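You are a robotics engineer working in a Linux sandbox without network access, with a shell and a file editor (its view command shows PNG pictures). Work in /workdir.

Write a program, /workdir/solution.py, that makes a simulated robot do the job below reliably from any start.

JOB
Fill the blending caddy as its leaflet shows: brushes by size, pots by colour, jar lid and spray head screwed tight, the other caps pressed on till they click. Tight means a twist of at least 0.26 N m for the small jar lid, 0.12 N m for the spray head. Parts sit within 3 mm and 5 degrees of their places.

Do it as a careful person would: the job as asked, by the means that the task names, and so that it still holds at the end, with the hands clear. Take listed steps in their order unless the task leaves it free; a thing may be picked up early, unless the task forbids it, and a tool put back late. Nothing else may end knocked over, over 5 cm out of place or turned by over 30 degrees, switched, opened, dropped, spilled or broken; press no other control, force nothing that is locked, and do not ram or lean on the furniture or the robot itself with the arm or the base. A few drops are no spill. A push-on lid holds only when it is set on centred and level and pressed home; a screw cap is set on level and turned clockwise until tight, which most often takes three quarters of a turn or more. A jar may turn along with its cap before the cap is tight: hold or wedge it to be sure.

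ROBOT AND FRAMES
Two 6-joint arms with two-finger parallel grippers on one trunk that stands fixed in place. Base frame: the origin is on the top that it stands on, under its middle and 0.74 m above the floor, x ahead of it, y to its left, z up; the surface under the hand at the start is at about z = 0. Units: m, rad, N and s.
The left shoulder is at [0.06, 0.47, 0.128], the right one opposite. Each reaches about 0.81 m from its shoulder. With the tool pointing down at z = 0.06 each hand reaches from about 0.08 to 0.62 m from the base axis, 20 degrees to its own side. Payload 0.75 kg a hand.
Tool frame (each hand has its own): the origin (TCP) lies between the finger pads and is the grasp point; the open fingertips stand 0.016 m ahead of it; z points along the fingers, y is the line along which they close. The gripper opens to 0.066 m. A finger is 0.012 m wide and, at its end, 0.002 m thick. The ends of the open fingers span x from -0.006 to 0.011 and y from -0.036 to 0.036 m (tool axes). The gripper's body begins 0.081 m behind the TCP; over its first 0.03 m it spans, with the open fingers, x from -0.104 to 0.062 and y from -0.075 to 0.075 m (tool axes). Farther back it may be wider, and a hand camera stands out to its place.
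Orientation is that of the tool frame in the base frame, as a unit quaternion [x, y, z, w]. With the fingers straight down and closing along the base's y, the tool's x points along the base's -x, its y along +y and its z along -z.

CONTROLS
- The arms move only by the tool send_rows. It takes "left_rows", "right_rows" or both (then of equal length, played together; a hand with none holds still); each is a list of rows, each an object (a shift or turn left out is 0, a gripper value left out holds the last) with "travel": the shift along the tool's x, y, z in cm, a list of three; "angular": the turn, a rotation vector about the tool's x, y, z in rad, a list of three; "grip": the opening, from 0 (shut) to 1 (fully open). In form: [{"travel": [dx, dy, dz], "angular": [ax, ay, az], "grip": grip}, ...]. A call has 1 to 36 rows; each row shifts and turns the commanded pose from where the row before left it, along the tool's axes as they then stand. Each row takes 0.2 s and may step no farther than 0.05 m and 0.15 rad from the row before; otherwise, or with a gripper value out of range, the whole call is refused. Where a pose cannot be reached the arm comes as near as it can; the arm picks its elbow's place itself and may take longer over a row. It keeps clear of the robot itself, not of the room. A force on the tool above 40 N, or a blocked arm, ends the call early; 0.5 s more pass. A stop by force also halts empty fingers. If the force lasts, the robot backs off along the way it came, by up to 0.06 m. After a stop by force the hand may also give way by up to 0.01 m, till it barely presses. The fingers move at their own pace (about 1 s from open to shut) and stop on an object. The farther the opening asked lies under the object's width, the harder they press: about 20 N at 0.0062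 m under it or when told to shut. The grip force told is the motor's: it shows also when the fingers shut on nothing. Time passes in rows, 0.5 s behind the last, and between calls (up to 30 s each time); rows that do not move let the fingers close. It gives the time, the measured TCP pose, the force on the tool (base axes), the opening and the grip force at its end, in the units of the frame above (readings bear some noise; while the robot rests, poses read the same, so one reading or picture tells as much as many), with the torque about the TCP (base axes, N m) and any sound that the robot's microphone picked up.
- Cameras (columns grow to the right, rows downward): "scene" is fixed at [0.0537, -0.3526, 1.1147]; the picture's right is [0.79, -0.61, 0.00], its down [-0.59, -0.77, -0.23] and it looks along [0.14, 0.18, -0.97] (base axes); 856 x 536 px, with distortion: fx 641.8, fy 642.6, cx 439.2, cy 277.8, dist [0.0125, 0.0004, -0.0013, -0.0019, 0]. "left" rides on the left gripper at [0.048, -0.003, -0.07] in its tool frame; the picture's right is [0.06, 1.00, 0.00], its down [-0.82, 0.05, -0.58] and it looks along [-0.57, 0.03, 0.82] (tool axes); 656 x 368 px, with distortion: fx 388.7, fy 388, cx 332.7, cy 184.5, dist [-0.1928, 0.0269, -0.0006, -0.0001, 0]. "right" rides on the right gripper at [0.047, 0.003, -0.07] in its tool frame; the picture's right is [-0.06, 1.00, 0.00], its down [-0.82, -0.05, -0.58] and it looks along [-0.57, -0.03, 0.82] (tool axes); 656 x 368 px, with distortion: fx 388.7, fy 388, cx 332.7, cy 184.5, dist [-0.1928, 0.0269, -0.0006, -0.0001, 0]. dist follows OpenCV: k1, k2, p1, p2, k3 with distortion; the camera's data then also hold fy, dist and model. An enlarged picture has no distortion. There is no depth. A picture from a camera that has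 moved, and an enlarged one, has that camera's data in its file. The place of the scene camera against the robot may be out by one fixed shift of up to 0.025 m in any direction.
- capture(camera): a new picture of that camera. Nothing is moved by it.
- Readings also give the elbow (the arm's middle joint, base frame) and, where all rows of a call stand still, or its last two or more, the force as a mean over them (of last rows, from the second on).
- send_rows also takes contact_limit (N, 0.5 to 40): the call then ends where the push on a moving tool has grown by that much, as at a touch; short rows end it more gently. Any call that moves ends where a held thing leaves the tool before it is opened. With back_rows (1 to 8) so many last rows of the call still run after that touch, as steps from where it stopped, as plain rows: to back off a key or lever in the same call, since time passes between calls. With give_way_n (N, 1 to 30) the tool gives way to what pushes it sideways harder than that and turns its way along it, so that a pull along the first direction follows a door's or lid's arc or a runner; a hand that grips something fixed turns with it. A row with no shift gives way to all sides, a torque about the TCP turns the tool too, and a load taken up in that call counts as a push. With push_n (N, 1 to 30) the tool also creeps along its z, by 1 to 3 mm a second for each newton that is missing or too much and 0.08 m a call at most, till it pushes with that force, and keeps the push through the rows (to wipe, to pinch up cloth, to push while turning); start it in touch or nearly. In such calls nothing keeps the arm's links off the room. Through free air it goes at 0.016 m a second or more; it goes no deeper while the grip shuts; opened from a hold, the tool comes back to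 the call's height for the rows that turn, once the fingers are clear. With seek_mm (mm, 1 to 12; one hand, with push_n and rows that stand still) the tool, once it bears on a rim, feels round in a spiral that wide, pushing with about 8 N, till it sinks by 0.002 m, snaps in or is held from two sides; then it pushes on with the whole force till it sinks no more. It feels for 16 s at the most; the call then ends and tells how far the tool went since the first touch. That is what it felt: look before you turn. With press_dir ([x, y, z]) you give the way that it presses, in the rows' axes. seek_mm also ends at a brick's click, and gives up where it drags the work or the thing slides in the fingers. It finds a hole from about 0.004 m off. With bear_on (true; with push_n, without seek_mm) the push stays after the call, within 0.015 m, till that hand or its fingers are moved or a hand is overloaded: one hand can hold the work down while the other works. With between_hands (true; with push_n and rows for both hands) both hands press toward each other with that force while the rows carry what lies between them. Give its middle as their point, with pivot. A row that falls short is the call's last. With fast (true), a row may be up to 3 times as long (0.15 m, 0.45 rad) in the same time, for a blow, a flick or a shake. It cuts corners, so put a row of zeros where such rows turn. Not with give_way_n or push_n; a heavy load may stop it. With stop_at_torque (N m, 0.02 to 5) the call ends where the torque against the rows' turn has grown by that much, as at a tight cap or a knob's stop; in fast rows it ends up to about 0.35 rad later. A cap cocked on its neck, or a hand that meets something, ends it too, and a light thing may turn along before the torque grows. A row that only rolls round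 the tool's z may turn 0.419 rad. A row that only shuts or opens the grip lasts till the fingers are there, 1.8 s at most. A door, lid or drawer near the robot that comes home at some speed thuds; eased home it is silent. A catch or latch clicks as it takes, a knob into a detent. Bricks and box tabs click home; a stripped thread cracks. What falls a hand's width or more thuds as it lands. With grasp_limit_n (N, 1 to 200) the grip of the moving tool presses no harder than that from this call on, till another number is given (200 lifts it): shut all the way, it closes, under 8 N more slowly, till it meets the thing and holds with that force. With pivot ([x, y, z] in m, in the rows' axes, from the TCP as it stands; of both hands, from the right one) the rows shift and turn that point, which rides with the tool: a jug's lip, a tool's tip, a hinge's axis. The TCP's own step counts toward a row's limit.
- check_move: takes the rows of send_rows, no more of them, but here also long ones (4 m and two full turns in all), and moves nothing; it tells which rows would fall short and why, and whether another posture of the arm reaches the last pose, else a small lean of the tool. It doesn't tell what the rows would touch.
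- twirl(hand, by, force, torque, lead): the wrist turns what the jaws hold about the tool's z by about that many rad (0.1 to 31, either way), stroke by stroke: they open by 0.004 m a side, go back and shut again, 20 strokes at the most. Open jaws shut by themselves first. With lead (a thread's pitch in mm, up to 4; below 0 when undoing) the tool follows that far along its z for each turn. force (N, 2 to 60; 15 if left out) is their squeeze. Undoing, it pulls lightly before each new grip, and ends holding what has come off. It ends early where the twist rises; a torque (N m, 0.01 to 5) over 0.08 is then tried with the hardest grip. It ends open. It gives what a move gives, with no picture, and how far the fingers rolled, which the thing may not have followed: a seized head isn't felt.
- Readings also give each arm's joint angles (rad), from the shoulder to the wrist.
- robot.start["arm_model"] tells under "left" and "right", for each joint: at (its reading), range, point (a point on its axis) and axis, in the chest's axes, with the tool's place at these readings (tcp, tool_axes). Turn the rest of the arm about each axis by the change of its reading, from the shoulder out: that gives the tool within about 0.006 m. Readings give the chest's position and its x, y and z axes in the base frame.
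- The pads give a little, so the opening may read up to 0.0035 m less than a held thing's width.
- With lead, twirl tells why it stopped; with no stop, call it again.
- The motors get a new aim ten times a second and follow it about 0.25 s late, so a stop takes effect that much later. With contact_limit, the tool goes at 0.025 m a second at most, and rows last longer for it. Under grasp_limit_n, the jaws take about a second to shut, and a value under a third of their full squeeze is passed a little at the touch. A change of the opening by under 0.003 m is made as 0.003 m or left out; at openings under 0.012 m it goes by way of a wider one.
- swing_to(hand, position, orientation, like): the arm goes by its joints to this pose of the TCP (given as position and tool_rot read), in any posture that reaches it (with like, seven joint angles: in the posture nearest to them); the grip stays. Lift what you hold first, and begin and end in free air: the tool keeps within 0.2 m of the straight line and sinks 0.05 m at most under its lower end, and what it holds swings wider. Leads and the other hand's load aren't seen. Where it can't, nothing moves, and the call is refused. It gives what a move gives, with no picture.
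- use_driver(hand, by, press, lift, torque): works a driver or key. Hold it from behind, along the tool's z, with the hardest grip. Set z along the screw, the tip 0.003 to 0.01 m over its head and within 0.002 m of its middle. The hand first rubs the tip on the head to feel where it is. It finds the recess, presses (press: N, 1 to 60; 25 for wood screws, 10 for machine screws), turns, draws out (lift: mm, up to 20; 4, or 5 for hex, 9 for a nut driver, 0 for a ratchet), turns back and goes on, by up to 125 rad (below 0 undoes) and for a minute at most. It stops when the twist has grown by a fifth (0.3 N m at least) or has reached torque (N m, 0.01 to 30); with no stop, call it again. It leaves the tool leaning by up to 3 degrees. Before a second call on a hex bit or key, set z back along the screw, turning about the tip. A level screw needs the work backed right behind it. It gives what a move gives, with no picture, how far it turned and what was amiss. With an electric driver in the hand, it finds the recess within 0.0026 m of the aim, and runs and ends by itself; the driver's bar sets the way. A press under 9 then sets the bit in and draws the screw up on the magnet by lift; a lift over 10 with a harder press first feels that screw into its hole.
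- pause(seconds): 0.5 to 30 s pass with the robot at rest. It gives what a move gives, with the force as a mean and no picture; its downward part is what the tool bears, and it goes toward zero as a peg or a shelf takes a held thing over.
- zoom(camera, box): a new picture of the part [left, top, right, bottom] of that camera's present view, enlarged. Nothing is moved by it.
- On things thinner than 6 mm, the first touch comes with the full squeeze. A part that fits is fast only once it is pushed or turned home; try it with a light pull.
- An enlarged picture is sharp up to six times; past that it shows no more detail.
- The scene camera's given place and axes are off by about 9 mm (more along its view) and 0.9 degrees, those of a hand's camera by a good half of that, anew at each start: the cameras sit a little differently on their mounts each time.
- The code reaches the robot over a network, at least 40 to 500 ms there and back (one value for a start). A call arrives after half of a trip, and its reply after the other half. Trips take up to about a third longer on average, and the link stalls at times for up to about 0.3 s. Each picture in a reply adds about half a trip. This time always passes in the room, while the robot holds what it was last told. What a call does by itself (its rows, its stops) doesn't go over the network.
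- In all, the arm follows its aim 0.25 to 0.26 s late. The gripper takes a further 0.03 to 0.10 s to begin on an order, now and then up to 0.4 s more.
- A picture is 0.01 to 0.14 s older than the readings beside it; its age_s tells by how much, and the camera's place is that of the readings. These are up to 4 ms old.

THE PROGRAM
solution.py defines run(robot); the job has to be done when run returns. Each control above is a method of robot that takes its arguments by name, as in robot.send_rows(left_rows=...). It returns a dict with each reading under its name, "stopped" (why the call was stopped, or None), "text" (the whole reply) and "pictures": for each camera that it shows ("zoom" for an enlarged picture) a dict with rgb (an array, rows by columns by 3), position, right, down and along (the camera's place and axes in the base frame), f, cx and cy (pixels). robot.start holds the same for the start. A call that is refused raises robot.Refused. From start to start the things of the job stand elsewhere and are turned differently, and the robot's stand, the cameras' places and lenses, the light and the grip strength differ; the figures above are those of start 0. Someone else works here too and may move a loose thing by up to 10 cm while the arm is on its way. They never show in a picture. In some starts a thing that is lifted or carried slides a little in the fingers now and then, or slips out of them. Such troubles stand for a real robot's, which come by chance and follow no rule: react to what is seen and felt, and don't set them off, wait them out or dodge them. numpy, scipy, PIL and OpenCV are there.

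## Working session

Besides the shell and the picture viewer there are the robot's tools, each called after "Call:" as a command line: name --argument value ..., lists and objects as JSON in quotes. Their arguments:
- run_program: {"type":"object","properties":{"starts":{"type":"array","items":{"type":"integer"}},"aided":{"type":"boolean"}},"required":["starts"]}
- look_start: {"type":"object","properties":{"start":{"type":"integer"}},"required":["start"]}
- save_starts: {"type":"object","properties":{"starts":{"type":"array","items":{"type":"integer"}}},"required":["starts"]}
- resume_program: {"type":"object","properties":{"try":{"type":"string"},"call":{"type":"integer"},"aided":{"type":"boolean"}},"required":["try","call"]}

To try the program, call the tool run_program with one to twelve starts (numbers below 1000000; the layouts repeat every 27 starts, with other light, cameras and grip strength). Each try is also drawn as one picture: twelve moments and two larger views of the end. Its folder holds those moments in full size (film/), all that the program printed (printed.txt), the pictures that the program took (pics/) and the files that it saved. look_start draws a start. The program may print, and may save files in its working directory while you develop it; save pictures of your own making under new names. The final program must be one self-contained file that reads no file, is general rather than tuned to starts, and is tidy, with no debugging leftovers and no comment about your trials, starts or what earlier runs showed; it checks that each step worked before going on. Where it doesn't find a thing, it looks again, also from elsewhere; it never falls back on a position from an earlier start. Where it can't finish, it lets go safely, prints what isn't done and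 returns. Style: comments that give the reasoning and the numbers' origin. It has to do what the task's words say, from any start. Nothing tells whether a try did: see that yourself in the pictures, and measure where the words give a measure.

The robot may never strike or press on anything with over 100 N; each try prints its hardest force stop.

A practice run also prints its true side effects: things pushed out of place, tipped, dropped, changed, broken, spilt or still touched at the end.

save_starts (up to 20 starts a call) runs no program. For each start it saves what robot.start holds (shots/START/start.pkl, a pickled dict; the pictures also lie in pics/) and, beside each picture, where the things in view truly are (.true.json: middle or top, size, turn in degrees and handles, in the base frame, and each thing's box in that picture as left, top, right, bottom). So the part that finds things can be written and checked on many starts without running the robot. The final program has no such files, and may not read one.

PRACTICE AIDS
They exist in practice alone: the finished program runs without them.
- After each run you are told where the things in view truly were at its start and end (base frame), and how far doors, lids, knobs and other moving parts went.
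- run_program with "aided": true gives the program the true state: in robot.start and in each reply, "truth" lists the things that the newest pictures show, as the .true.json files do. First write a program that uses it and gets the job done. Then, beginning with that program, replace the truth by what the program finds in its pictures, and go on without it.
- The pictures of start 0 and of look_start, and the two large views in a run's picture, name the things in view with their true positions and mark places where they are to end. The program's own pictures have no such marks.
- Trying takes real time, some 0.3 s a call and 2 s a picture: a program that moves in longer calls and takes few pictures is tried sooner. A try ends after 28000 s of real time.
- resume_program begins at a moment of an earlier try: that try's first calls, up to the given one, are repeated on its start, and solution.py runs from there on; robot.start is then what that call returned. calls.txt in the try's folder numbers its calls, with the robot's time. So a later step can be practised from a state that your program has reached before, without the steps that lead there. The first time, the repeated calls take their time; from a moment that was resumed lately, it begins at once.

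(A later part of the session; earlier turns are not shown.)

```bash
cd /workdir; cat src/10_head.py src/20_arm.py
```

```text
"""Fill the blending caddy as its leaflet shows."""
import contextlib
import itertools

import cv2
import numpy as np
from scipy.optimize import least_squares
from scipy.spatial.transform import Rotation

MM = 1e-3
DEG = np.pi / 180
X, Y, Z = np.eye(3)


class Trouble(Exception):
    """A step did not work out; the text says what was seen or felt."""


# ------------------------------------------------------------------------------------------------
# Poses are 4 x 4 matrices. Nearly everything takes stacks of them, so that many are tried at once.
# ------------------------------------------------------------------------------------------------

def shift(offset):
    offset = np.asarray(offset, float)
    pose = np.broadcast_to(np.eye(4), offset.shape[:-1] + (4, 4)).copy()
    pose[..., :3, 3] = offset
    return pose


def turn(axis, angle):
    """Turn about the x, y or z axis (axis = 0, 1, 2)."""
    angle = np.asarray(angle, float)
    pose = shift(np.zeros(angle.shape + (3,)))
    a, b = (axis + 1) % 3, (axis + 2) % 3
    pose[..., a, a] = pose[..., b, b] = np.cos(angle)
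    pose[..., b, a] = np.sin(angle)
    pose[..., a, b] = -np.sin(angle)
    return pose


def twist(vector):
    """Pose from a rotation vector followed by a shift (six numbers)."""
    vector = np.asarray(vector, float)
    pose = shift(vector[..., 3:])
    pose[..., :3, :3] = Rotation.from_rotvec(vector[..., :3].reshape(-1, 3)).as_matrix().reshape(
        vector.shape[:-1] + (3, 3))
    return pose


def untwist(pose):
    turns = Rotation.from_matrix(pose[..., :3, :3].reshape(-1, 3, 3)).as_rotvec()
    return np.concatenate([turns.reshape(pose.shape[:-2] + (3,)), pose[..., :3, 3]], -1)


def inverse(pose):
    back = np.zeros_like(pose)
    back[..., :3, :3] = np.swapaxes(pose[..., :3, :3], -1, -2)
    back[..., :3, 3] = -(back[..., :3, :3] @ pose[..., :3, 3:])[..., 0]
    back[..., 3, 3] = 1
    return back


def moved(pose, points):
    """Points (n x 3) carried by one pose or by each of a stack."""
    return points @ np.swapaxes(pose[..., :3, :3], -1, -2) + pose[..., None, :3, 3]


def spot(pose, point):
    return pose[..., :3, :3] @ np.asarray(point, float) + pose[..., :3, 3]


def length(vector):
    return np.linalg.norm(vector, axis=-1)


def unit(vector):
    return vector / (length(vector)[..., None] + 1e-12)


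def angle_between(a, b):
    return np.arctan2(length(np.cross(a, b)), np.sum(a * b, -1))


def swing(a, b):
    """The shortest turn that takes direction a to direction b."""
    vector = unit(np.cross(a, b)) * angle_between(a, b)[..., None]
    return twist(np.concatenate([vector, 0 * vector], -1))


def about(point, pose):
    """The same turn, made about a point."""
    return shift(point) @ pose @ shift(-np.asarray(point))


def heading(vector):
    return np.arctan2(vector[..., 1], vector[..., 0])


def wrapped(angle):
    return (angle + np.pi) % (2 * np.pi) - np.pi


def grid(*axes):
    """All combinations of the given values, one per row."""
    return np.stack(np.meshgrid(*axes, indexing='ij'), -1).reshape(-1, len(axes)).astype(float)


def circle(count):
    angles = np.arange(count) * 2 * np.pi / count
    return np.c_[np.cos(angles), np.sin(angles), 0 * angles]


# ------------------------------------------------------------------------------------------------
# The arms
# ------------------------------------------------------------------------------------------------

# Link lengths and joint ranges of robot.start["arm_model"], for joint angles of zero with upper
# arm, forearm and hand all pointing up.
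UPPER_ARM = np.array([0.05955, 0, 0.3])
FOREARM = 0.3
HAND = shift([0, 0, 0.1997]) @ twist([0, -0.0008, -0.0008, 0, 0, 0])
JOINT_LOW = np.array([-3.054, -1.815, 0.035, -3.054, 0.2, -3.054])  # wrist kept bent one way
JOINT_HIGH = np.array([3.054, 1.221, 3.106, 3.054, 2.199, 3.054])
JOINT_RESERVE = 0.05    # the command leads a joint by up to 0.04 rad and has to stay in range too
FULL_OPENING = 0.066

# Mass (kg), link number and centre of the moving links, as published for this make of arm.
LINK_MASSES = [(0.79, 1, [0.02, 0, 0.2]), (0.74, 3, [0, 0, 0.16]),
               (0.115, 4, [0, 0, 0.04]), (0.6, 5, [-0.012, 0, 0.11])]
# How far each joint gives way per N m, and how far friction lets it trail its command (rad; at
# the shoulder more with the load). Measured by approaching poses from both sides.
GIVE = np.array([4.3, 2.7, 3.5, 11.5, 9.5, 38]) * 1e-3
FRICTION_LAG = np.array([4.5, 6, 7.3, 2.3, 2, 4.5]) * 1e-3
FRICTION_LAG_PER_LOAD = np.array([0, 0.85, 0, 0, 0, 0]) * 1e-3
MAX_ROWS = 36


def link_frames(angles):
    """The frame behind each of the six joints and that of the tool, from the shoulder."""
    waist = turn(2, angles[..., 0])
    upper = waist @ turn(1, angles[..., 1])
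    elbow = upper @ shift(UPPER_ARM) @ turn(1, angles[..., 2])
    fore = elbow @ turn(2, angles[..., 3])
    wrist = fore @ shift(FOREARM * Z) @ turn(1, angles[..., 4])
    roll = wrist @ turn(2, angles[..., 5])
    return np.stack([waist, upper, elbow, fore, wrist, roll, roll @ HAND], -3)


def joint_axes(frames):
    """A point on each joint's axis, and the axis."""
    axes = [frames[..., joint, :3, axis] for joint, axis in enumerate((2, 1, 1, 2, 1, 2))]
    return frames[..., :6, :3, 3], np.stack(axes, -2)


def joint_torques(frames, point, force, moment=0 * Z):
    """What a force at a point and a moment amount to at each joint."""
    pivots, axes = joint_axes(frames)
    return np.sum(axes * (np.cross(point[..., None, :] - pivots, force) + moment), -1)


def weight_torques(frames):
    return sum(joint_torques(frames, spot(frames[..., link, :, :], centre), -9.81 * mass * Z)
               * (np.arange(6) <= link) for mass, link, centre in LINK_MASSES)


def solve_angles(tool):
    """Joint angles, elbow up, for a tool pose from the shoulder; NaN where it is out of reach."""
    roll = tool @ inverse(HAND)
    wrist = roll[..., :3, 3]
    upper, kink = length(UPPER_ARM), np.arctan2(UPPER_ARM[0], UPPER_ARM[2])
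    cosine = (length(wrist) ** 2 - upper ** 2 - FOREARM ** 2) / (2 * upper * FOREARM)
    bend = np.arccos(np.clip(cosine, -1, 1))
    waist = heading(wrist)
    shoulder = (np.arctan2(length(wrist[..., :2]), wrist[..., 2]) - kink
                - np.arctan2(FOREARM * np.sin(bend), upper + FOREARM * np.cos(bend)))
    rest = inverse(turn(2, waist) @ turn(1, shoulder + bend + kink)) @ roll
    angles = np.stack([waist, shoulder, bend + kink, heading(rest[..., :3, 2]),
                       np.arccos(np.clip(rest[..., 2, 2], -1, 1)),
                       np.arctan2(rest[..., 2, 1], -rest[..., 2, 0])], -1)
    # Nearly stretched (under 0.35 rad of bend), the arm can no longer be steered along its length.
    return np.where(bend[..., None] > 0.35, angles, np.nan)


def span(a, b):
    """About how far the hand's outermost parts move between two postures, in metres."""
    return length((a - b) * [0.5, 0.5, 0.4, 0.22, 0.22, 0.11])


class Arm:
    """One arm, steered by its true joint angles.

    The motors' readings are off by constant angles, and the joints sag and trail their command.
    Calibration gives the first, and the second is added to every command. What is left is a
    scatter of about 0.5 mm at the end of each move, which only short, guided steps get below.
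    """

    # Expected size of what calibration finds: joint offsets, flexing per N m at shoulder and
    # elbow, the camera on its mount (turn, shift) and the arm on the table (turn, shift).
    SPREAD = np.r_[[0.04] * 6, [0.001] * 2, [0.008] * 3, [0.006] * 3, [0.002] * 3, [0.003] * 3]

    def __init__(self, robot, name):
        self.robot, self.name = robot, name
        side = 1 if name == 'left' else -1
        self.shoulder = shift([0.06, 0.47 * side, 0.128])
        self.signs = np.array([-side, 1, 1, -side, 1, -side])    # the left arm is a mirror image
        self.held = None            # the part in the fingers
        self.hold = None            # the tool's pose in the part's frame, as it was meant to be
        self.grasp = None           # the part's pose in the tool frame, as it was last seen
        self.sent = None            # the commanded pose, which the rows are relative to
        self.sides = np.zeros(6)    # the way each joint last moved
        self.trim = np.zeros(6)     # what the command lacked at the last fine move
        self.white = None           # the colour of the bare table in this arm's camera
        self.text = ''
        self.calibrate(np.zeros(len(self.SPREAD)))
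        self.take_readings(robot.start)
        self.goal = self.angles
        picture = robot.start['pictures'][name]
        self.stated_mount = inverse(self.stated_tool(self.readings)) @ stated_camera(picture)
        self.lens = View(picture, self)    # to work out what the camera would show

    # -- geometry --

    def calibrate(self, errors):
        self.errors = errors
        self.offsets = errors[:6]
        self.flex = np.r_[0, errors[6:8], 0, 0, 0]
        self.mount_error = twist(errors[8:14])
        self.base = self.shoulder @ twist(errors[14:20])

    def true_angles(self, readings):
        angles = readings + self.offsets
        return angles + self.flex * weight_torques(link_frames(angles))

    def tool_at(self, angles):
        return self.base @ link_frames(angles)[..., 6, :, :]

    def stated_tool(self, readings):
        return self.shoulder @ link_frames(readings)[..., 6, :, :]

    def in_range(self, angles):
        """Within the joints' ranges, with the wrist off the waist's axis, which it cannot be steered across."""
        readings, shoulder = angles - self.offsets, angles[..., 1]
        out = UPPER_ARM[0] * np.cos(shoulder) + UPPER_ARM[2] * np.sin(shoulder) + FOREARM * np.sin(shoulder + angles[..., 2])
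        return np.all((readings > JOINT_LOW + JOINT_RESERVE) & (readings < JOINT_HIGH - JOINT_RESERVE), -1) & (out > 0.08)

    def angles_for(self, tool):
        """True joint angles for true tool poses; NaN where the arm cannot take them."""
        angles = solve_angles(inverse(self.base) @ tool)
        angles = wrapped(angles - self.offsets) + self.offsets
        return np.where(self.in_range(angles)[..., None], angles, np.nan)

    @property
    def angles(self):
        return self.true_angles(self.readings)

    @property
    def tool(self):
        return self.tool_at(self.angles)

    @property
    def mount(self):
        return self.stated_mount @ self.mount_error

    # -- talking to the robot --

    def take_readings(self, reply):
        """Joint readings come in steps of 0.1 degree; the TCP's 0.1 mm steps sharpen them."""
        coarse = np.array(reply[self.name + '_joint angles'])[[0, 1, 3, 4, 5, 6]] * self.signs
        frames = self.shoulder @ link_frames(coarse)
        pivots, axes = joint_axes(frames)
        lever = np.cross(axes, frames[6, :3, 3] - pivots).T
        miss = np.array(reply[self.name + '_position']) - frames[6, :3, 3]
        self.readings = coarse + lever.T @ np.linalg.solve(lever @ lever.T + 0.06 ** 2 * np.eye(3), miss)
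        self.opening = reply[self.name + '_gripper_width']
        self.force = np.array(reply[self.name + '_ft_force'])
        self.moment = np.array(reply[self.name + '_moment'])

    def commands(self, path, sides, load=None):
        """Motor commands that bring the joints to these angles and let the tool bear a load."""
        frames = link_frames(path)
        weight = weight_torques(frames)
        torque = -weight
        if load is not None:
            torque = torque + joint_torques(frames, frames[..., 6, :3, 3], load[:3], load[3:])
        lag = sides * (FRICTION_LAG + FRICTION_LAG_PER_LOAD * abs(torque))
        return path - self.offsets - self.flex * weight + GIVE * torque + lag + self.trim

    def take_hold(self):
        """Command the pose that the arm is in. After a stop the commanded pose isn't known."""
        command = self.commands(self.angles, 0 * self.sides)
        pose = self.stated_tool(command)
        like = np.insert(command * self.signs, 2, 0)
        try:
            reply = self.robot.swing_to(hand=self.name, position=pose[:3, 3].tolist(), like=like.tolist(),
                                        orientation=Rotation.from_matrix(pose[:3, :3]).as_quat().tolist())
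        except self.robot.Refused as refusal:
            raise Trouble(f'the {self.name} arm takes no command: {refusal}')
        self.sent = pose
        self.take_readings(reply)

    def send(self, commands, grips=None, **options):
        """Send motor commands, one per row."""
        if self.sent is None:
            self.take_hold()
        self.send_poses(self.stated_tool(commands), grips, **options)

    def send_poses(self, poses, grips=None, **options):
        """Send tool poses as the robot reckons them, in as many calls as it takes."""
        rows, last = [], self.sent
        for index, pose in enumerate(poses):
            step = untwist(inverse(last) @ pose)
            pieces = int(max(length(step[:3]) / 0.148, length(step[3:]) / 0.049)) + 1
            for piece in range(1, pieces + 1):
                part = untwist(inverse(twist(step * (piece - 1) / pieces)) @ twist(step * piece / pieces))
                rows.append({'travel': (part[3:] * 100).tolist(), 'angular': part[:3].tolist()})
                if grips is not None:
                    rows[-1]['grip'] = float(np.clip(grips[index] / FULL_OPENING, 0, 1))
            last = pose
        for first in range(0, len(rows), MAX_ROWS):
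            self.sent = None
            reply = self.robot.send_rows(**{self.name + '_rows': rows[first:first + MAX_ROWS]}, **options)
            self.take_readings(reply)
            self.text = reply['text']
            if reply['stopped']:
                raise Trouble(f'the {self.name} arm was stopped: {reply["stopped"]}')
        self.sent = last

    # -- moving --

    def timed(self, path, speed):
        """One set of angles per row along a path, starting and ending gently."""
        steps = untwist(inverse(self.tool_at(path[:-1])) @ self.tool_at(path[1:]))
        rows = np.max([length(steps[:, 3:]) / 0.035, length(steps[:, :3]) / 0.135,
                       abs(np.diff(path, axis=0)).max(1) / 0.16], 0) / speed
        along = np.r_[0, np.cumsum(rows + 1e-9)]
        count = int(np.ceil(along[-1] + min(2, along[-1])))
        pace = np.minimum(np.minimum(np.arange(1, count + 1), np.arange(count, 0, -1)), 3)
        marks = np.cumsum(pace) / pace.sum() * along[-1]
        return np.stack([np.interp(marks, along, column) for column in path.T], 1)

    def follow(self, *legs, speed=1.0, opening=None, load=None, free=True):
        """Go along paths in joint space, slowing down between them. A free move has to arrive."""
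        anchor = self.angles
        path = np.vstack([self.timed(leg, speed) for leg in legs])
        self.trim = self.trim * np.exp(-span(anchor, path[-1]) / 0.1)
        sides = []
        for angles in path:
            going = abs(angles - anchor) > 0.003    # less than that is within the scatter
            self.sides = np.where(going, np.sign(angles - anchor), self.sides)
            anchor = np.where(going, angles, anchor)
            sides.append(self.sides)
        self.goal = path[-1]
        self.send(self.commands(path, np.array(sides), load), None if opening is None else [opening] * len(path))
        if free and span(self.angles, self.goal) > 0.015:
            self.sent = None
            raise Trouble(f'the {self.name} arm fell short by {span(self.angles, self.goal):.3f} m')

    def guide(self, pose, touching=False, load=None):
        """One short step that also makes up for what the last one missed. It tells how far the
        tool stays above the pose. Where it may touch something, height is not made up for."""
        now, aim = self.angles, self.tool_at(self.goal)
        if touching:
            aim[2, 3] = self.tool[2, 3]
        aim, goal = self.angles_for(np.array([aim, pose]))
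        if np.isnan([aim, goal]).any():
            raise Trouble(f'the {self.name} arm is at the end of its reach')
        # Gain and ramp were tuned on the arm: they leave about 0.5 mm after four steps.
        self.trim = self.trim + 0.45 * (aim - now)
        self.sides = np.clip((goal - now) / 0.002, -1, 1)
        self.goal = goal
        self.send(self.commands(goal[None], self.sides, load))
        return self.tool[2, 3] - pose[2, 3]

    def ease(self, angles):
        """1 for postures well within the arm's ranges, down to 0 where it is hard to steer."""
        readings = angles - self.offsets
        spare = np.minimum(readings - JOINT_LOW, JOINT_HIGH - readings) - [0, 0, 0.5, 0, 0, 0]
        return np.clip(spare / [0.3, 0.3, 0.5, 0.3, 0.35, 0.3], 0, 1).min(-1)

    def line(self, *poses, start=None):
        """The joint path that takes the tool straight from pose to pose."""
        start = self.angles if start is None else start
        tools, last = [], self.tool_at(start)
        for pose in poses:
            step = untwist(inverse(last) @ pose)
            count = int(max(length(step[:3]) / 0.03, length(step[3:]) / 0.006)) + 1
            tools.append(last @ twist(np.arange(1, count + 1)[:, None] / count * step))
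            last = pose
        path = np.vstack([start, self.angles_for(np.concatenate(tools))])
        if not abs(np.diff(path, axis=0)).max() < 0.35:
            raise Trouble(f'the {self.name} arm cannot go straight there')
        return path

    def seek(self):
        """Let the tool feel round for a hole in a small spiral, pressing down lightly."""
        down = -self.tool[2, :3]
        reply = self.robot.send_rows(**{self.name + '_rows': [{}, {}]}, push_n=8, seek_mm=3, press_dir=down.tolist())
        print('   seek', reply['stopped'], [l for l in reply['text'].split('\n') if 'went' in l or 'heard' in l])
        self.take_readings(reply)
        self.text, self.sent, self.goal = reply['text'], None, self.angles

    def roll(self, angle):
        """Turn the last joint alone. It tells the moment against that turn, with the joint's friction."""
        steps = np.linspace(0, angle, int(abs(angle) / 0.14) + 2)[1:]
        self.send_poses(self.sent @ turn(2, steps))
        self.goal = self.angles
        return -np.sign(angle) * self.moment @ self.stated_tool(self.readings)[:3, 2]

    def grip(self, opening, **options):
        """Move the fingers only, and wait for them."""
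        if self.sent is None:
            self.take_hold()
        row = {'grip': float(np.clip(opening / FULL_OPENING, 0, 1))}
        reply = self.robot.send_rows(**{self.name + '_rows': [row]}, **options)
        self.take_readings(reply)
        self.text = reply['text']
        if reply['stopped']:
            self.sent = None
```

```bash
cd /workdir; cat src/30_view.py src/40_shapes.py
```

```text
# ------------------------------------------------------------------------------------------------
# Pictures, and fitting the edges of a known shape to them
# ------------------------------------------------------------------------------------------------

def stated_camera(picture):
    pose = shift(picture['position'])
    left, _, right = np.linalg.svd(np.array([picture['right'], picture['down'], picture['along']]).T)
    pose[:3, :3] = left @ right
    return pose


def finger_section(z, opening):
    """The x range and the inner and outer y of a finger, a wedge, at this z of the tool frame."""
    back = 0.016 - z
    return (-0.004 - 0.213 * back, 0.009 + 0.373 * back,
            opening / 2, opening / 2 + np.minimum(0.002 + 0.386 * back, 0.024))


class Lens:
    """What a camera shows from a pose."""

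    def __init__(self, picture):
        self.size = np.array(picture['rgb'].shape[1::-1])
        self.focal = np.array([picture['f'], picture.get('fy', picture['f'])])
        self.centre = np.array([picture['cx'], picture['cy']])
        self.dist = picture.get('dist', [0] * 5)
        self.pose = stated_camera(picture)

    @property
    def eye(self):
        return self.pose[:3, 3]

    def pixels(self, points):
        """Pixel and depth of points of the world. Far outside the picture the lens model is capped."""
        local = (points - self.eye) @ self.pose[:3, :3]
        depth = local[..., 2]
        x, y = (local[..., axis] / np.maximum(depth, 1e-4) for axis in (0, 1))
        k1, k2, p1, p2, _ = self.dist
        r2 = np.minimum(x * x + y * y, 2.2)
        gain = 1 + k1 * r2 + k2 * r2 * r2
        skew = 2 * np.clip(p1 * y + p2 * x, -0.01, 0.01)
        bent = np.stack([x * (gain + skew) + p2 * r2, y * (gain + skew) + p1 * r2], -1)
        return np.clip(self.centre + self.focal * bent, -2e4, 2e4), depth

    def on_level(self, pixels, height):
        """The points at a height that these pixels show."""
        matrix = np.array([[self.focal[0], 0, self.centre[0]], [0, self.focal[1], self.centre[1]], [0, 0, 1]])
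        flat = cv2.undistortPointsIter(np.array(pixels, float).reshape(-1, 1, 2), matrix, np.array(self.dist, float),
                                       None, None, (cv2.TERM_CRITERIA_COUNT, 30, 0))[:, 0]
        rays = np.c_[flat, np.ones(len(flat))] @ self.pose[:3, :3].T
        return self.eye + rays * ((height - self.eye[2]) / rays[:, 2:])


class View(Lens):
    """A picture of a hand camera, with the true place of the camera."""

    def __init__(self, picture, arm):
        super().__init__(picture)
        self.rgb = np.ascontiguousarray(picture['rgb'][..., :3])
        self.stated = self.pose
        self.arm, self.readings, self.opening = arm, arm.readings, arm.opening
        self.place()

    def place(self):
        """Work out the camera's true pose from the arm's present calibration."""
        arm = self.arm
        self.pose = (arm.tool_at(arm.true_angles(self.readings)) @ inverse(arm.stated_tool(self.readings))
                     @ self.stated @ arm.mount_error)
        self.tool = self.pose @ inverse(arm.mount)
        self.fingers = np.zeros(self.rgb.shape[:2], np.uint8)
        # Each finger in slices, its outer face narrower than its inner one, and the slide behind it.
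        slices = [[[x, y, z + MM] for y, top in ((inner - 0.6 * MM + 0.06 * (0.016 - z), high), (outer, 0.0124 - 0.21 * z))
                   for x in (low - MM, top + MM)]
                  for z in np.linspace(0.016, -0.056, 7) for low, high, inner, outer in [finger_section(z, self.opening)]]
        bodies = [np.vstack(pair) for pair in zip(slices, slices[1:])]
        bodies.append(grid([-0.02, 0.0285], self.opening / 2 + np.linspace(0.01, 0.06, 6), [-0.06, -0.045]))
        for side, body in itertools.product((-1, 1), bodies):
            self.paint(self.fingers, moved(self.tool, body * [1, side, 1]), 1)

    def paint(self, canvas, points, value):
        """Fill the outline of a convex body."""
        pixels, depth = self.pixels(points)
        if np.sum(depth > 0.005) > 2:
            cv2.fillConvexPoly(canvas, cv2.convexHull(np.rint(pixels[depth > 0.005]).astype(np.int32)), value)

    def lookup(self, image, pixels):
        index = np.clip(np.rint(pixels).astype(int), 0, self.size - 1)
        return image[index[..., 1], index[..., 0]]

    def shows(self, pixels):
        """Whether pixels lie in the picture and beside the fingers."""
        return np.all((pixels > 2) & (pixels < self.size - 3), -1) & (self.lookup(self.fingers, pixels) == 0)

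    def nearest(self, bodies):
        """A rough depth picture of convex bodies, each given by points on it."""
        depth = np.full(self.rgb.shape[:2], 9, np.float32)
        ranges = [float(self.pixels(points.mean(0))[1]) for points in bodies]
        for index in np.argsort(ranges)[::-1]:
            self.paint(depth, bodies[index], ranges[index])
        return cv2.erode(depth, np.ones((5, 5), np.uint8))

    def smooth(self, blur):
        """The picture with the bare table as a grey of 170, whatever the camera's gain and cast."""
        return cv2.GaussianBlur(self.rgb.astype(np.float32), (0, 0), blur) * (170 / self.arm.white).astype(np.float32)


def sample(image, pixels):
    """Values of an image between its pixels."""
    flat = pixels.reshape(-1, 2).astype(np.float32)
    flat = np.vstack([flat, np.zeros((-len(flat) % 1024, 2), np.float32)]).reshape(-1, 1024, 2)
    values = cv2.remap(image, flat, None, cv2.INTER_LINEAR, borderMode=cv2.BORDER_REPLICATE)
    return values.reshape((-1,) + image.shape[2:])[:pixels.size // 2].reshape(pixels.shape[:-1] + image.shape[2:])


class Edges:
    """Points on the edges of a shape, with the edge's direction there.

    sense is 1 where the picture has to be darker on the left of the edge, and 0 where it may be
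    either. group tells the edges apart.
    """

    def __init__(self, pieces):
        self.points = np.vstack([piece[0] for piece in pieces])
        self.along = np.vstack([np.broadcast_to(piece[1], np.shape(piece[0])) for piece in pieces])
        self.sense = np.concatenate([np.full(len(piece[0]), piece[2]) for piece in pieces])
        self.group = np.concatenate([np.full(len(piece[0]), index) for index, piece in enumerate(pieces)])

    def only(self, keep):
        self.points, self.along = self.points[keep], self.along[keep]
        self.sense, self.group = self.sense[keep], self.group[keep]
        return self

    def seen_from(self, view, pose, depths=None):
        """Pixels, the direction across the edge in the picture, and which points are in sight."""
        pixels, depth = view.pixels(moved(pose, self.points))
        ahead = unit(view.pixels(moved(pose, self.points + 1e-4 * self.along))[0] - pixels)
        visible = view.shows(pixels) & (depth > 0.02)
        if depths is not None:
            visible &= view.lookup(depths, pixels) > depth
        return pixels, np.stack([-ahead[..., 1], ahead[..., 0]], -1), visible


def contrast(before, after, sense):
    """How much of an edge lies between two colours, whatever the brightness of the picture."""
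    change = (after - before) / (0.5 * (after + before).mean(-1, keepdims=True) + 20)
    return np.where(sense > 0, change.mean(-1), np.sqrt(np.mean(change ** 2, -1)))


def score_poses(view, edges, poses, blur, depths=None):
    """For each pose, how many of the edge points lie on an edge of the picture."""
    image = view.smooth(blur)
    scores = []
    for first in range(0, len(poses), 1000):
        pixels, across, visible = edges.seen_from(view, poses[first:first + 1000], depths)
        strength = contrast(sample(image, pixels - blur * across), sample(image, pixels + blur * across),
                            edges.sense)
        scores.append(np.sum(np.tanh(strength / 0.1) * visible, 1))
    return np.concatenate(scores)


class Fit:
    """The pose of a shape that puts its edges on those of some pictures.

    spread says how far the pose may be from the one expected: turns about and shifts along the
    axes of a frame, the shape's own if none is given. reaches (pixels) go from coarse to fine.
    """

    def __init__(self, views, shape, pose, spread, reaches=(6, 3, 2, 1.5), expected=None, blockers=(), frame=None):
        self.pose = pose
        expected = pose if expected is None else expected
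        carry = np.eye(4) if frame is None else inverse(expected) @ frame
        ways = untwist(carry @ twist(np.diag(spread) * 1e-3) @ inverse(carry)) * 1e3
        prior = np.linalg.inv(ways.T @ ways + 1e-12 * np.eye(6))
        sights = [(view, view.smooth(0.7), view.nearest(blockers) if len(blockers) else None) for view in views]
        for reach in reaches:
            found = [self.search(view, image, depths, shape, reach) for view, image, depths in sights]
            slope, offsets, strengths, _ = (np.concatenate(part) for part in zip(*found))
            drift = untwist(inverse(expected) @ self.pose)
            step = np.zeros(6)
            for width in np.geomspace(reach, max(reach / 4, 0.5), 6):
                misses = offsets - (slope @ step)[:, None]
                merit = np.tanh(strengths / 0.08) / (1 + (misses / width) ** 2) ** 2
                pick = np.arange(len(merit)), merit.argmax(1)
                # Edges are found to about half a pixel. Their errors are much alike along an edge,
                # so that any number of points counts for no more than 20 a picture.
                weights = merit[pick] / 0.5 ** 2 / (1 + merit[pick].sum() / (20 * len(views)))
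                self.information = slope.T @ (slope * weights[:, None])
                step = np.linalg.solve(self.information + prior, slope.T @ (weights * offsets[pick]) - prior @ drift)
            self.pose = self.pose @ twist(step)
        # A point counts as a hit as far as it lies on a clear edge with no much clearer one beside it.
        found = [self.search(view, image, depths, shape, 5) for view, image, depths in sights]
        _, offsets, strengths, self.groups = (np.concatenate(part) for part in zip(*found))
        here = np.max(strengths * np.clip(2 - abs(offsets) / 0.8, 0, 1), 1, initial=0)
        self.hits = np.tanh(here / 0.04) * np.minimum(here / (0.6 * strengths[:, 0] + 1e-9), 1)
        self.count = self.hits.sum()
        self.share = self.count / max(len(self.hits), 1)
        self.covariance = np.linalg.inv(self.information + prior)

    def search(self, view, image, depths, shape, reach):
        """Look across each edge for the three clearest changes of colour."""
        edges = shape.edges(spot(inverse(self.pose), view.eye))
        pixels, across, visible = edges.seen_from(view, self.pose, depths)
        points, pixels, across = edges.points[visible], pixels[visible], across[visible]
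        if not len(points):
            return np.zeros((0, 6)), np.zeros((0, 3)), np.zeros((0, 3)), np.zeros(0, int)
        gradient = np.stack([np.sum((view.pixels(moved(self.pose, points + 1e-5 * axis))[0] - pixels) * across, 1)
                             for axis in np.eye(3)], 1) / 1e-5
        steps = np.arange(-reach - 1.5, reach + 1.6, 0.5)
        line = pixels[:, None] + steps[:, None] * across[:, None]
        aside = across[:, None, ::-1] * [1, -1]
        colours = sum(sample(image, line + side * aside) for side in (-1.2, 0, 1.2)) / 3
        strength = contrast(colours[:, :-2], colours[:, 2:], edges.sense[visible, None])
        before, peak, after = strength[:, :-2], strength[:, 1:-1], strength[:, 2:]
        offsets = steps[2:-2] + 0.25 * (after - before) / np.maximum(2 * peak - before - after, 1e-6)
        floor = np.maximum(0.018, 0.2 * strength.max(1, keepdims=True))
        peak = np.where((peak >= before) & (peak > after) & (peak > floor), peak, 0)
        best = np.argsort(-peak, 1)[:, :3]
        strengths = np.take_along_axis(peak, best, 1)
        return (np.c_[np.cross(points, gradient), gradient], np.take_along_axis(offsets, best, 1) * (strengths > 0),
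                strengths, edges.group[visible])


def fit_around(views, shape, pose, frame, offsets, spread, blockers=()):
    """Fit a shape that may be further off than Fit can see: try it at many offsets (turns and shifts
    in a frame) and refine the likeliest. Another pose has to match clearly better than the given one."""
    poses = frame @ twist(offsets) @ inverse(frame) @ pose
    ends = moved(poses, np.array([shape.bottom * Z, shape.top * Z, 0.02 * X]))
    scores = sum(score_poses(view, shape.edges(spot(inverse(pose), view.eye)), poses, 3,
                             view.nearest(blockers) if len(blockers) else None) for view in views)
    scores *= 1 - 0.1 * length(offsets / (abs(offsets).max(0) + 1e-9))
    best = Fit(views, shape, pose, spread, (10, 6, 4, 3, 2), blockers=blockers, frame=frame)
    bar = 1.08 * best.count + 2
    for _ in range(3):
        index = scores.argmax()
        scores[length(ends - ends[index]).max(1) < 4 * MM] = -np.inf
        fit = Fit(views, shape, poses[index], 2 * np.array(spread), (6, 4, 3, 2), blockers=blockers, frame=frame)
        if fit.count > bar:
            best, bar = fit, fit.count
    return best


class Plan:
    """A level piece of the world, to redraw pictures on as if seen from straight above."""

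    def __init__(self, low, high, step):
        self.low, self.step = np.array(low, float), step
        xs, ys = (np.arange(a, b, step) for a, b in zip(low, high))
        self.shape = len(xs), len(ys)
        self.cells = grid(xs, ys).reshape(self.shape + (2,))

    def redraw(self, view, height):
        """The picture on the plane at this height, and where it shows that plane."""
        pixels, depth = view.pixels(np.dstack([self.cells, np.full(self.shape, height)]))
        image = cv2.remap(view.smooth(0.5), pixels.astype(np.float32), None, cv2.INTER_LINEAR)
        return image, view.shows(pixels) & (depth > 0.02)


# ------------------------------------------------------------------------------------------------
# The caddy and its parts. Sizes were measured in close pictures and are given in millimetres.
# ------------------------------------------------------------------------------------------------

def ring_edge(centre, radius, sense=0, spacing=4 * MM):
    around = circle(max(14, int(2 * np.pi * radius / spacing)))
    return np.asarray(centre) + radius * around, np.cross(Z, around), sense


def straight_edge(start, end, spacing=4 * MM):
    start, end = np.asarray(start, float), np.asarray(end, float)
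    count = max(2, int(length(end - start) / spacing))
    return start + (np.arange(count)[:, None] + 0.5) / count * (end - start), unit(end - start), 0


def frame_edges(half_x, half_y, z, spacing):
    corners = np.array([[-1, -1, 1], [1, -1, 1], [1, 1, 1], [-1, 1, 1]]) * [half_x, half_y, z]
    return [straight_edge(a, b, spacing) for a, b in zip(corners, np.roll(corners, 1, 0))]


class Solid:
    """A box, or a cylinder along its z, by the pose of its middle and its half sizes."""

    def __init__(self, pose, half, cylinder=False):
        self.pose, self.half, self.cylinder = pose, np.array(half, float), cylinder
        base = circle(12) if cylinder else grid([-1, 1], [-1, 1], [0])
        self.corners = moved(pose, np.vstack([base + Z, base - Z]) * self.half)
        self.low, self.high = self.corners.min(0), self.corners.max(0)

    def distance(self, points):
        local = abs((points - self.pose[:3, 3]) @ self.pose[:3, :3])
        if self.cylinder:
            local = np.stack([length(local[..., :2]), local[..., 2]], -1)
        beyond = local - self.half[-local.shape[-1]:]
        return length(np.maximum(beyond, 0)) + np.minimum(beyond.max(-1), 0)

    def at(self, pose):
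        return Solid(pose @ self.pose, self.half, self.cylinder)

    def balls(self):
        """Balls (x, y, z, radius) at most 16 mm apart that stand for it when it is carried."""
        xs, ys, zs = (np.linspace(-half, half, int(half / 0.008) + 2) for half in self.half)
        points = np.vstack([circle(10) * self.half + z * Z for z in zs]) if self.cylinder else grid(xs, ys, zs)
        return np.c_[moved(self.pose, points), np.full(len(points), 0.5 * MM)]


def box(pose, low, high):
    low, high = np.array(low, float), np.array(high, float)
    return Solid(pose @ shift((low + high) / 2), (high - low) / 2)


def rod(start, end, radius):
    start, end = np.array(start, float), np.array(end, float)
    return Solid(shift((start + end) / 2) @ swing(Z, end - start + 1e-9), [radius, radius, length(end - start) / 2], True)


PAD = np.array([2.5, 0, 11]) * MM    # where the fingers bear on a part, in the tool frame


def holds(heights, leans, rolls=(0,)):
    """Tool poses that pinch a part on its z axis at a height, leaning away from that axis (deg).

    With a negative lean the camera is on the upper side of the hand.
    """
    height, lean, roll = grid(heights, leans, rolls).T
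    return turn(2, roll * DEG) @ shift(height[:, None] * MM * Z) @ turn(1, np.pi - lean * DEG) @ shift(-PAD)


def rim_holds(leans):
    """The same for flat parts: the lowest corner of the fingertips stays 2.5 mm above their foot."""
    return np.vstack([holds([2.5 + 5 * np.cos(lean * DEG) + 6.5 * abs(np.sin(lean * DEG))], [lean]) for lean in leans])


class Turned:
    """A round part along its z.

    outline lists radius and height from the bottom up, and for a flattened part its half thickness
    along y. rings are the circles that show on it, or in it through a mouth of some radius. It is
    held where it is width wide.
    """

    spins = np.arange(24) * 15 * DEG    # turns about its z that change nothing
    rests = np.eye(4)[None]             # the poses in which it can be left on the table

    def __init__(self, outline, rings, width, grips, spacing=2, mouth=0):
        self.outline = np.array([(*row, row[0])[:3] for row in outline]) * MM
        self.rings, self.spacing = np.array(rings) * MM, spacing * MM
        self.width, self.holds, self.mouth = width * MM, grips, mouth * MM
        self.radius, self.bottom, self.top = self.outline[:, 0].max(), self.outline[0, 1], self.outline[-1, 1]
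        self.reach = np.hypot(self.radius, (self.top - self.bottom) / 2)    # from its middle
        self.bulk = [Solid(shift((a[1] + b[1]) / 2 * Z), [radius, thickness, (b[1] - a[1]) / 2], thickness == radius)
                     for a, b in zip(self.outline, self.outline[1:]) if b[1] > a[1]
                     for radius, _, thickness in [np.maximum(a, b)]]

    def section(self, z):
        """Half width and half thickness at a height."""
        return np.stack([np.interp(z, self.outline[:, 1], self.outline[:, axis]) for axis in (0, 2)], -1)

    def hides(self, points, eye):
        """Whether the body lies between points and the eye."""
        rays = points[:, None] + np.geomspace(MM, 0.08, 24)[:, None] * unit(eye - points)[:, None]
        inside = length(rays[..., :2] / (self.section(rays[..., 2]) - 0.15 * MM)) < 1
        hidden = np.any(inside & (rays[..., 2] > self.bottom) & (rays[..., 2] < self.top), 1)
        if self.mouth and eye[2] > self.top:
            exits = points + (eye - points) * (self.top - points[:, 2:]) / (eye[2] - points[:, 2:])
            inner = length(points[:, :2]) < self.section(points[:, 2])[:, 0] - 0.7 * MM
            hidden &= ~(inner & (length(exits[:, :2]) < self.mouth))
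        return hidden

    def pieces(self, eye):
        pieces = []
        for radius, z in self.rings:
            points, along, sense = ring_edge(z * Z, radius, 0, self.spacing)
            flatten = [1, self.section(z)[1] / self.section(z)[0], 1]
            pieces.append((points * flatten, unit(along * flatten), sense))
        for (r0, z0, t0), (r1, z1, t1) in zip(self.outline, self.outline[1:]):
            # A cone's outline runs where its surface is edge-on to the eye.
            seen = eye[:2] * [1, (r0 + r1) / (t0 + t1)]
            cosine = (r0 + (r1 - r0) / (z1 - z0 + 1e-9) * (eye[2] - z0)) / (length(seen) + 1e-9)
            if z1 - z0 > 2 * MM and abs(cosine) < 0.97:
                for angle in heading(seen) + np.array([-1, 1]) * np.arccos(cosine):
                    out = np.array([np.cos(angle), np.sin(angle), 1])
                    pieces.append(straight_edge(out * [r0, t0, z0], out * [r1, t1, z1], self.spacing))
        return pieces

    def edges(self, eye):
        edges = Edges(self.pieces(eye))
        return edges.only(~self.hides(edges.points, eye))


class Brush(Turned):
    """From the tip of the handle up to the bristles, with its flat along x."""

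    spins = np.array([0, np.pi])

    def __init__(self, handle, neck, head, long):
        outline = [(2, 0), (3, 3), (handle, 57), (handle, 110), (neck, 152, min(neck, 0.85 * handle)),
                   (0.96 * head, 173, 3.5), (0.96 * head, 188, 3), (head, long, 1.5)]
        # Held on the round part of the handle, between the two rails of its rack.
        grips = holds([112], [-75, -65, -55, 55, 65, 75], [60, 70, 80, 90, 100, 110, 120])
        super().__init__(outline, [(2, 0), (neck, 152), (0.96 * head, 188), (head, long)], 2 * handle, grips, 3)


class Capped(Turned):
    """A vessel with its screw cap on at a height, held by the cap."""

    def __init__(self, vessel, cap, height):
        lower = [row for row in vessel.outline / MM if row[1] < height]
        upper = [row + height * Y for row in cap.outline / MM if row[1] >= 0]
        upper = upper[np.argmax([row[0] for row in upper]):]
        rings = [ring for ring in vessel.rings / MM if ring[1] < height]
        rings += [ring + [0, height] for ring in cap.rings / MM if ring[1] >= 0]
        super().__init__(lower + [[lower[-1][0], height]] + upper, rings, cap.width / MM,
                         shift(height * MM * Z) @ cap.holds)
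        self.height, self.foot = height * MM, vessel.width


class Squeezed:
    """A thin-walled part as it looks between the fingers: narrower along its y by a factor."""

    def __init__(self, shape, factor):
        self.shape, self.scale = shape, np.array([1, factor, 1])
        self.bottom, self.top = shape.bottom, shape.top

    def edges(self, eye):
        edges = self.shape.edges(eye / self.scale)
        edges.points, edges.along = edges.points * self.scale, unit(edges.along * self.scale)
        return edges


class Caddy:
    """The caddy's frame lies under its middle: x along the rows, y from the pots to the brushes."""

    TOP, FLOOR = 25.6 * MM, 12 * MM
    HALF = np.array([145, 97, 12.8]) * MM
    # x, y and radius of each part's hole, as the leaflet assigns them
    HOLES = {name: np.array(hole) * MM for name, hole in {
        'white pot': (-99, -65, 20), 'teal pot': (-33, -65, 20),
        'blue pot': (33, -65, 20), 'purple pot': (99, -65, 20),
        'bottle': (-90, 3, 19), 'jar': (0, 3, 25), 'cup': (90, 3, 25),
        'white brush': (-95, 75, 5.7), 'green brush': (-57, 75, 5.7), 'blue brush': (-15, 75, 5.7),
        'red brush': (34, 75, 5.7), 'black brush': (90, 75, 5.7)}.items()}
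    POSTS = np.array([[-128, 75, 0], [128, 75, 0]]) * MM
    SHOULDER, PIN_TOP = 74 * MM, 89.5 * MM

    def __init__(self):
        # A dark hole looks 0.33 mm smaller in radius than it is.
        pieces = [ring_edge([x, y, self.TOP], radius - 0.33 * MM, 1, 3 * MM) for x, y, radius in self.HOLES.values()]
        self.outline = Edges(pieces + frame_edges(*self.HALF[:2], self.TOP, 10 * MM))
        self.bulk = [Solid(shift(self.HALF * Z), self.HALF)] + [
            rod(post + low * Z, post + high * Z, radius) for post in self.POSTS
            for low, high, radius in ((self.TOP, self.SHOULDER, 8 * MM), (self.SHOULDER, self.PIN_TOP, 4 * MM))]

    def edges(self, eye):
        return self.outline


class Bridge:
    """Its frame lies under its middle, and on the caddy it is turned like the caddy's."""

    HALF = np.array([142, 17, 5]) * MM
    HOLES = np.array([(-128, 4.8), (-95, 6.2), (-57, 7.2), (-15, 8.2), (34, 9.2), (90, 10.2), (128, 4.8)]) * MM
    spins, width, bottom, top, reach = np.zeros(1), 34 * MM, 0, 10 * MM, 143 * MM

    def __init__(self):
        self.outline = Edges([ring_edge([x, 0, self.top], radius, 0, 2 * MM) for x, radius in self.HOLES]
                             + frame_edges(self.HALF[0], 16.8 * MM, self.top, 4 * MM))
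        self.bulk = [Solid(shift(self.HALF * Z), self.HALF)]
        grips = rim_holds([0, -15, 15, -30, 30])
        self.holds = np.vstack([grips, turn(2, np.pi) @ grips])

    def edges(self, eye):
        return self.outline


class Block:
    """The wooden stand that the spray head comes in. It stays where it is."""

    HALF = np.array([21, 21, 27.5]) * MM
    bottom, top, reach = 0, 55 * MM, 40 * MM
    core = np.array([[x, 0, 0.05] for x in (-0.012, 0.012)])

    def __init__(self):
        self.bulk = [Solid(shift(self.HALF * Z), self.HALF)]

    def edges(self, eye):
        pieces = frame_edges(*self.HALF[:2], self.top, 3 * MM) + [ring_edge(self.top * Z, 5.2 * MM, 1)]
        for side in turn(2, np.arange(4) * 90 * DEG):
            left, right = moved(side, self.HALF * [[1, -1, 0], [1, 1, 0]])
            if eye @ side[:3, 0] > self.HALF[0]:
                pieces += [straight_edge(a, b, 3 * MM) for a, b in
                           ((left, right), (left, left + self.top * Z), (right, right + self.top * Z))]
        return Edges(pieces)


UPRIGHT = [0, -10, 10, -20, 20, -30, 30, -40, 40]
ANY_WAY = UPRIGHT + [-50, 50, -60, 60, -70, 70, -80, 80]
CADDY, BRIDGE, BLOCK = Caddy(), Bridge(), Block()
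POT = Turned([(19, 0), (19, 43.8)], [(19, 0), (19, 11.6), (19, 32.4), (19, 43.8), (17.65, 43.8)],
             38, holds([31], UPRIGHT))
POT_LID = Turned([(21.45, 0), (21.45, 11.3)], [(21.45, 0), (21.4, 11.3)], 43, rim_holds(UPRIGHT[:7]))
JAR_LID = Turned([(23.6, 0), (23.6, 12.8)], [(23.6, 0), (23.6, 12.8)], 47.2, rim_holds(UPRIGHT[:7]))
CUP = Turned([(23.5, 0), (28, 66)], [(23.5, 0), (22.2, 3), (28, 66)], 54.5, holds([52], UPRIGHT), mouth=26)
JAR = Turned([(24, 0), (24, 43), (20.4, 49.5), (20.4, 62)], [(24, 0), (22.4, 2), (24, 18.3), (24, 40.3), (20.4, 62)],
             48, holds([35], UPRIGHT), mouth=18.5)
BOTTLE = Turned([(18, 0), (18, 48.3), (10.1, 58), (10.1, 73.7)], [(18, 0), (16.9, 2), (18, 48.3), (10.1, 73.7), (8.9, 73.7)],
                36, holds([39], UPRIGHT), mouth=8.6)
# The spray head's frame lies at the lower rim of its collar, with the dip tube below it.
SPRAY_HEAD = Turned([(1.85, -48), (1.85, 0), (13.7, 0), (13.7, 19.7), (8.6, 19.7), (8.6, 31), (7.5, 31), (7.5, 47.8)],
                    [(1.85, -48), (13.7, 0), (13.7, 19.7), (8.6, 31), (7, 47.8)], 27.4, holds([11], ANY_WAY), 1.5)
OVERCAP = Turned([(10.8, 0), (10.7, 32)], [(10.8, 0), (10.7, 32)], 21.5, holds([19], ANY_WAY), 1.5)
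CAPPED = {JAR_LID: Capped(JAR, JAR_LID, 53.4), SPRAY_HEAD: Capped(BOTTLE, SPRAY_HEAD, 58.5)}
# The spray head lies on the edges of its collar and its top, which tilts it by 13 degrees.
COMPASS = turn(2, np.arange(8) * 135 * DEG)
SPRAY_HEAD.rests = COMPASS @ shift(17.8 * MM * Z) @ turn(1, 103 * DEG)
OVERCAP.rests = np.vstack([OVERCAP.rests, COMPASS @ shift([-16 * MM, 0, 11 * MM]) @ turn(1, 90 * DEG)])
# Radius of the handle, half widths at the ferrule and at the bristles, and length.
BRUSHES = {'black': Brush(8.7, 13.1, 25.8, 225), 'red': Brush(7.8, 10, 20, 219.5), 'blue': Brush(6.8, 6.6, 12.8, 213.5),
           'green': Brush(5.9, 4.9, 9.7, 211.5), 'white': Brush(5.1, 4.3, 6.4, 209)}


class Part:
    """A part and its seat in the caddy's frame. gates are the heights over the seat at which it
    has to pass into a hole or over a rim. Once in, it comes to rest no higher than rest."""

    def __init__(self, name, shape, place, height, gates, rest=3.5, tight=0):
        self.name, self.shape, self.tight = name, shape, tight
        self.seat = shift([place[0], place[1], height])
        self.gates, self.rest = np.array(gates) * MM, rest * MM
        self.pose = None        # while it isn't known where it is
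        self.seated = False
        self.slack = 0          # the twist that its cap still has to be given

    def solids(self):
        return [] if self.pose is None else [solid.at(self.pose) for solid in self.shape.bulk]


def leaflet_parts():
    """All parts, in the order of the leaflet's steps."""
    holes, floor = CADDY.HOLES, CADDY.FLOOR
    colours = ['purple', 'blue', 'teal', 'white']
    parts = [Part('bridge', BRIDGE, CADDY.POSTS.mean(0), CADDY.SHOULDER, [15.5])]
    parts += [Part(colour + ' brush', shape, holes[colour + ' brush'], floor, [72, 13.6], 7)
              for colour, shape in BRUSHES.items()]
    parts += [Part(name, shape, holes[name], floor, [13.6]) for name, shape in (('cup', CUP), ('jar', JAR), ('bottle', BOTTLE))]
    parts += [Part('jar lid', JAR_LID, holes['jar'], 65.4 * MM, [8.6], 5.5, 0.26),
              Part('spray head', SPRAY_HEAD, holes['bottle'], 69 * MM, [65, 17], 6.5, 0.12),
              Part('overcap', OVERCAP, holes['bottle'], 88.7 * MM, [28, 11.3], 7)]
    parts += [Part(colour + ' pot', POT, holes[colour + ' pot'], floor, [13.6]) for colour in colours]
    parts += [Part(colour + ' lid', POT_LID, holes[colour + ' pot'], 47.3 * MM, [8.7], 5.5) for colour in colours]
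    return {part.name: part for part in parts}
```

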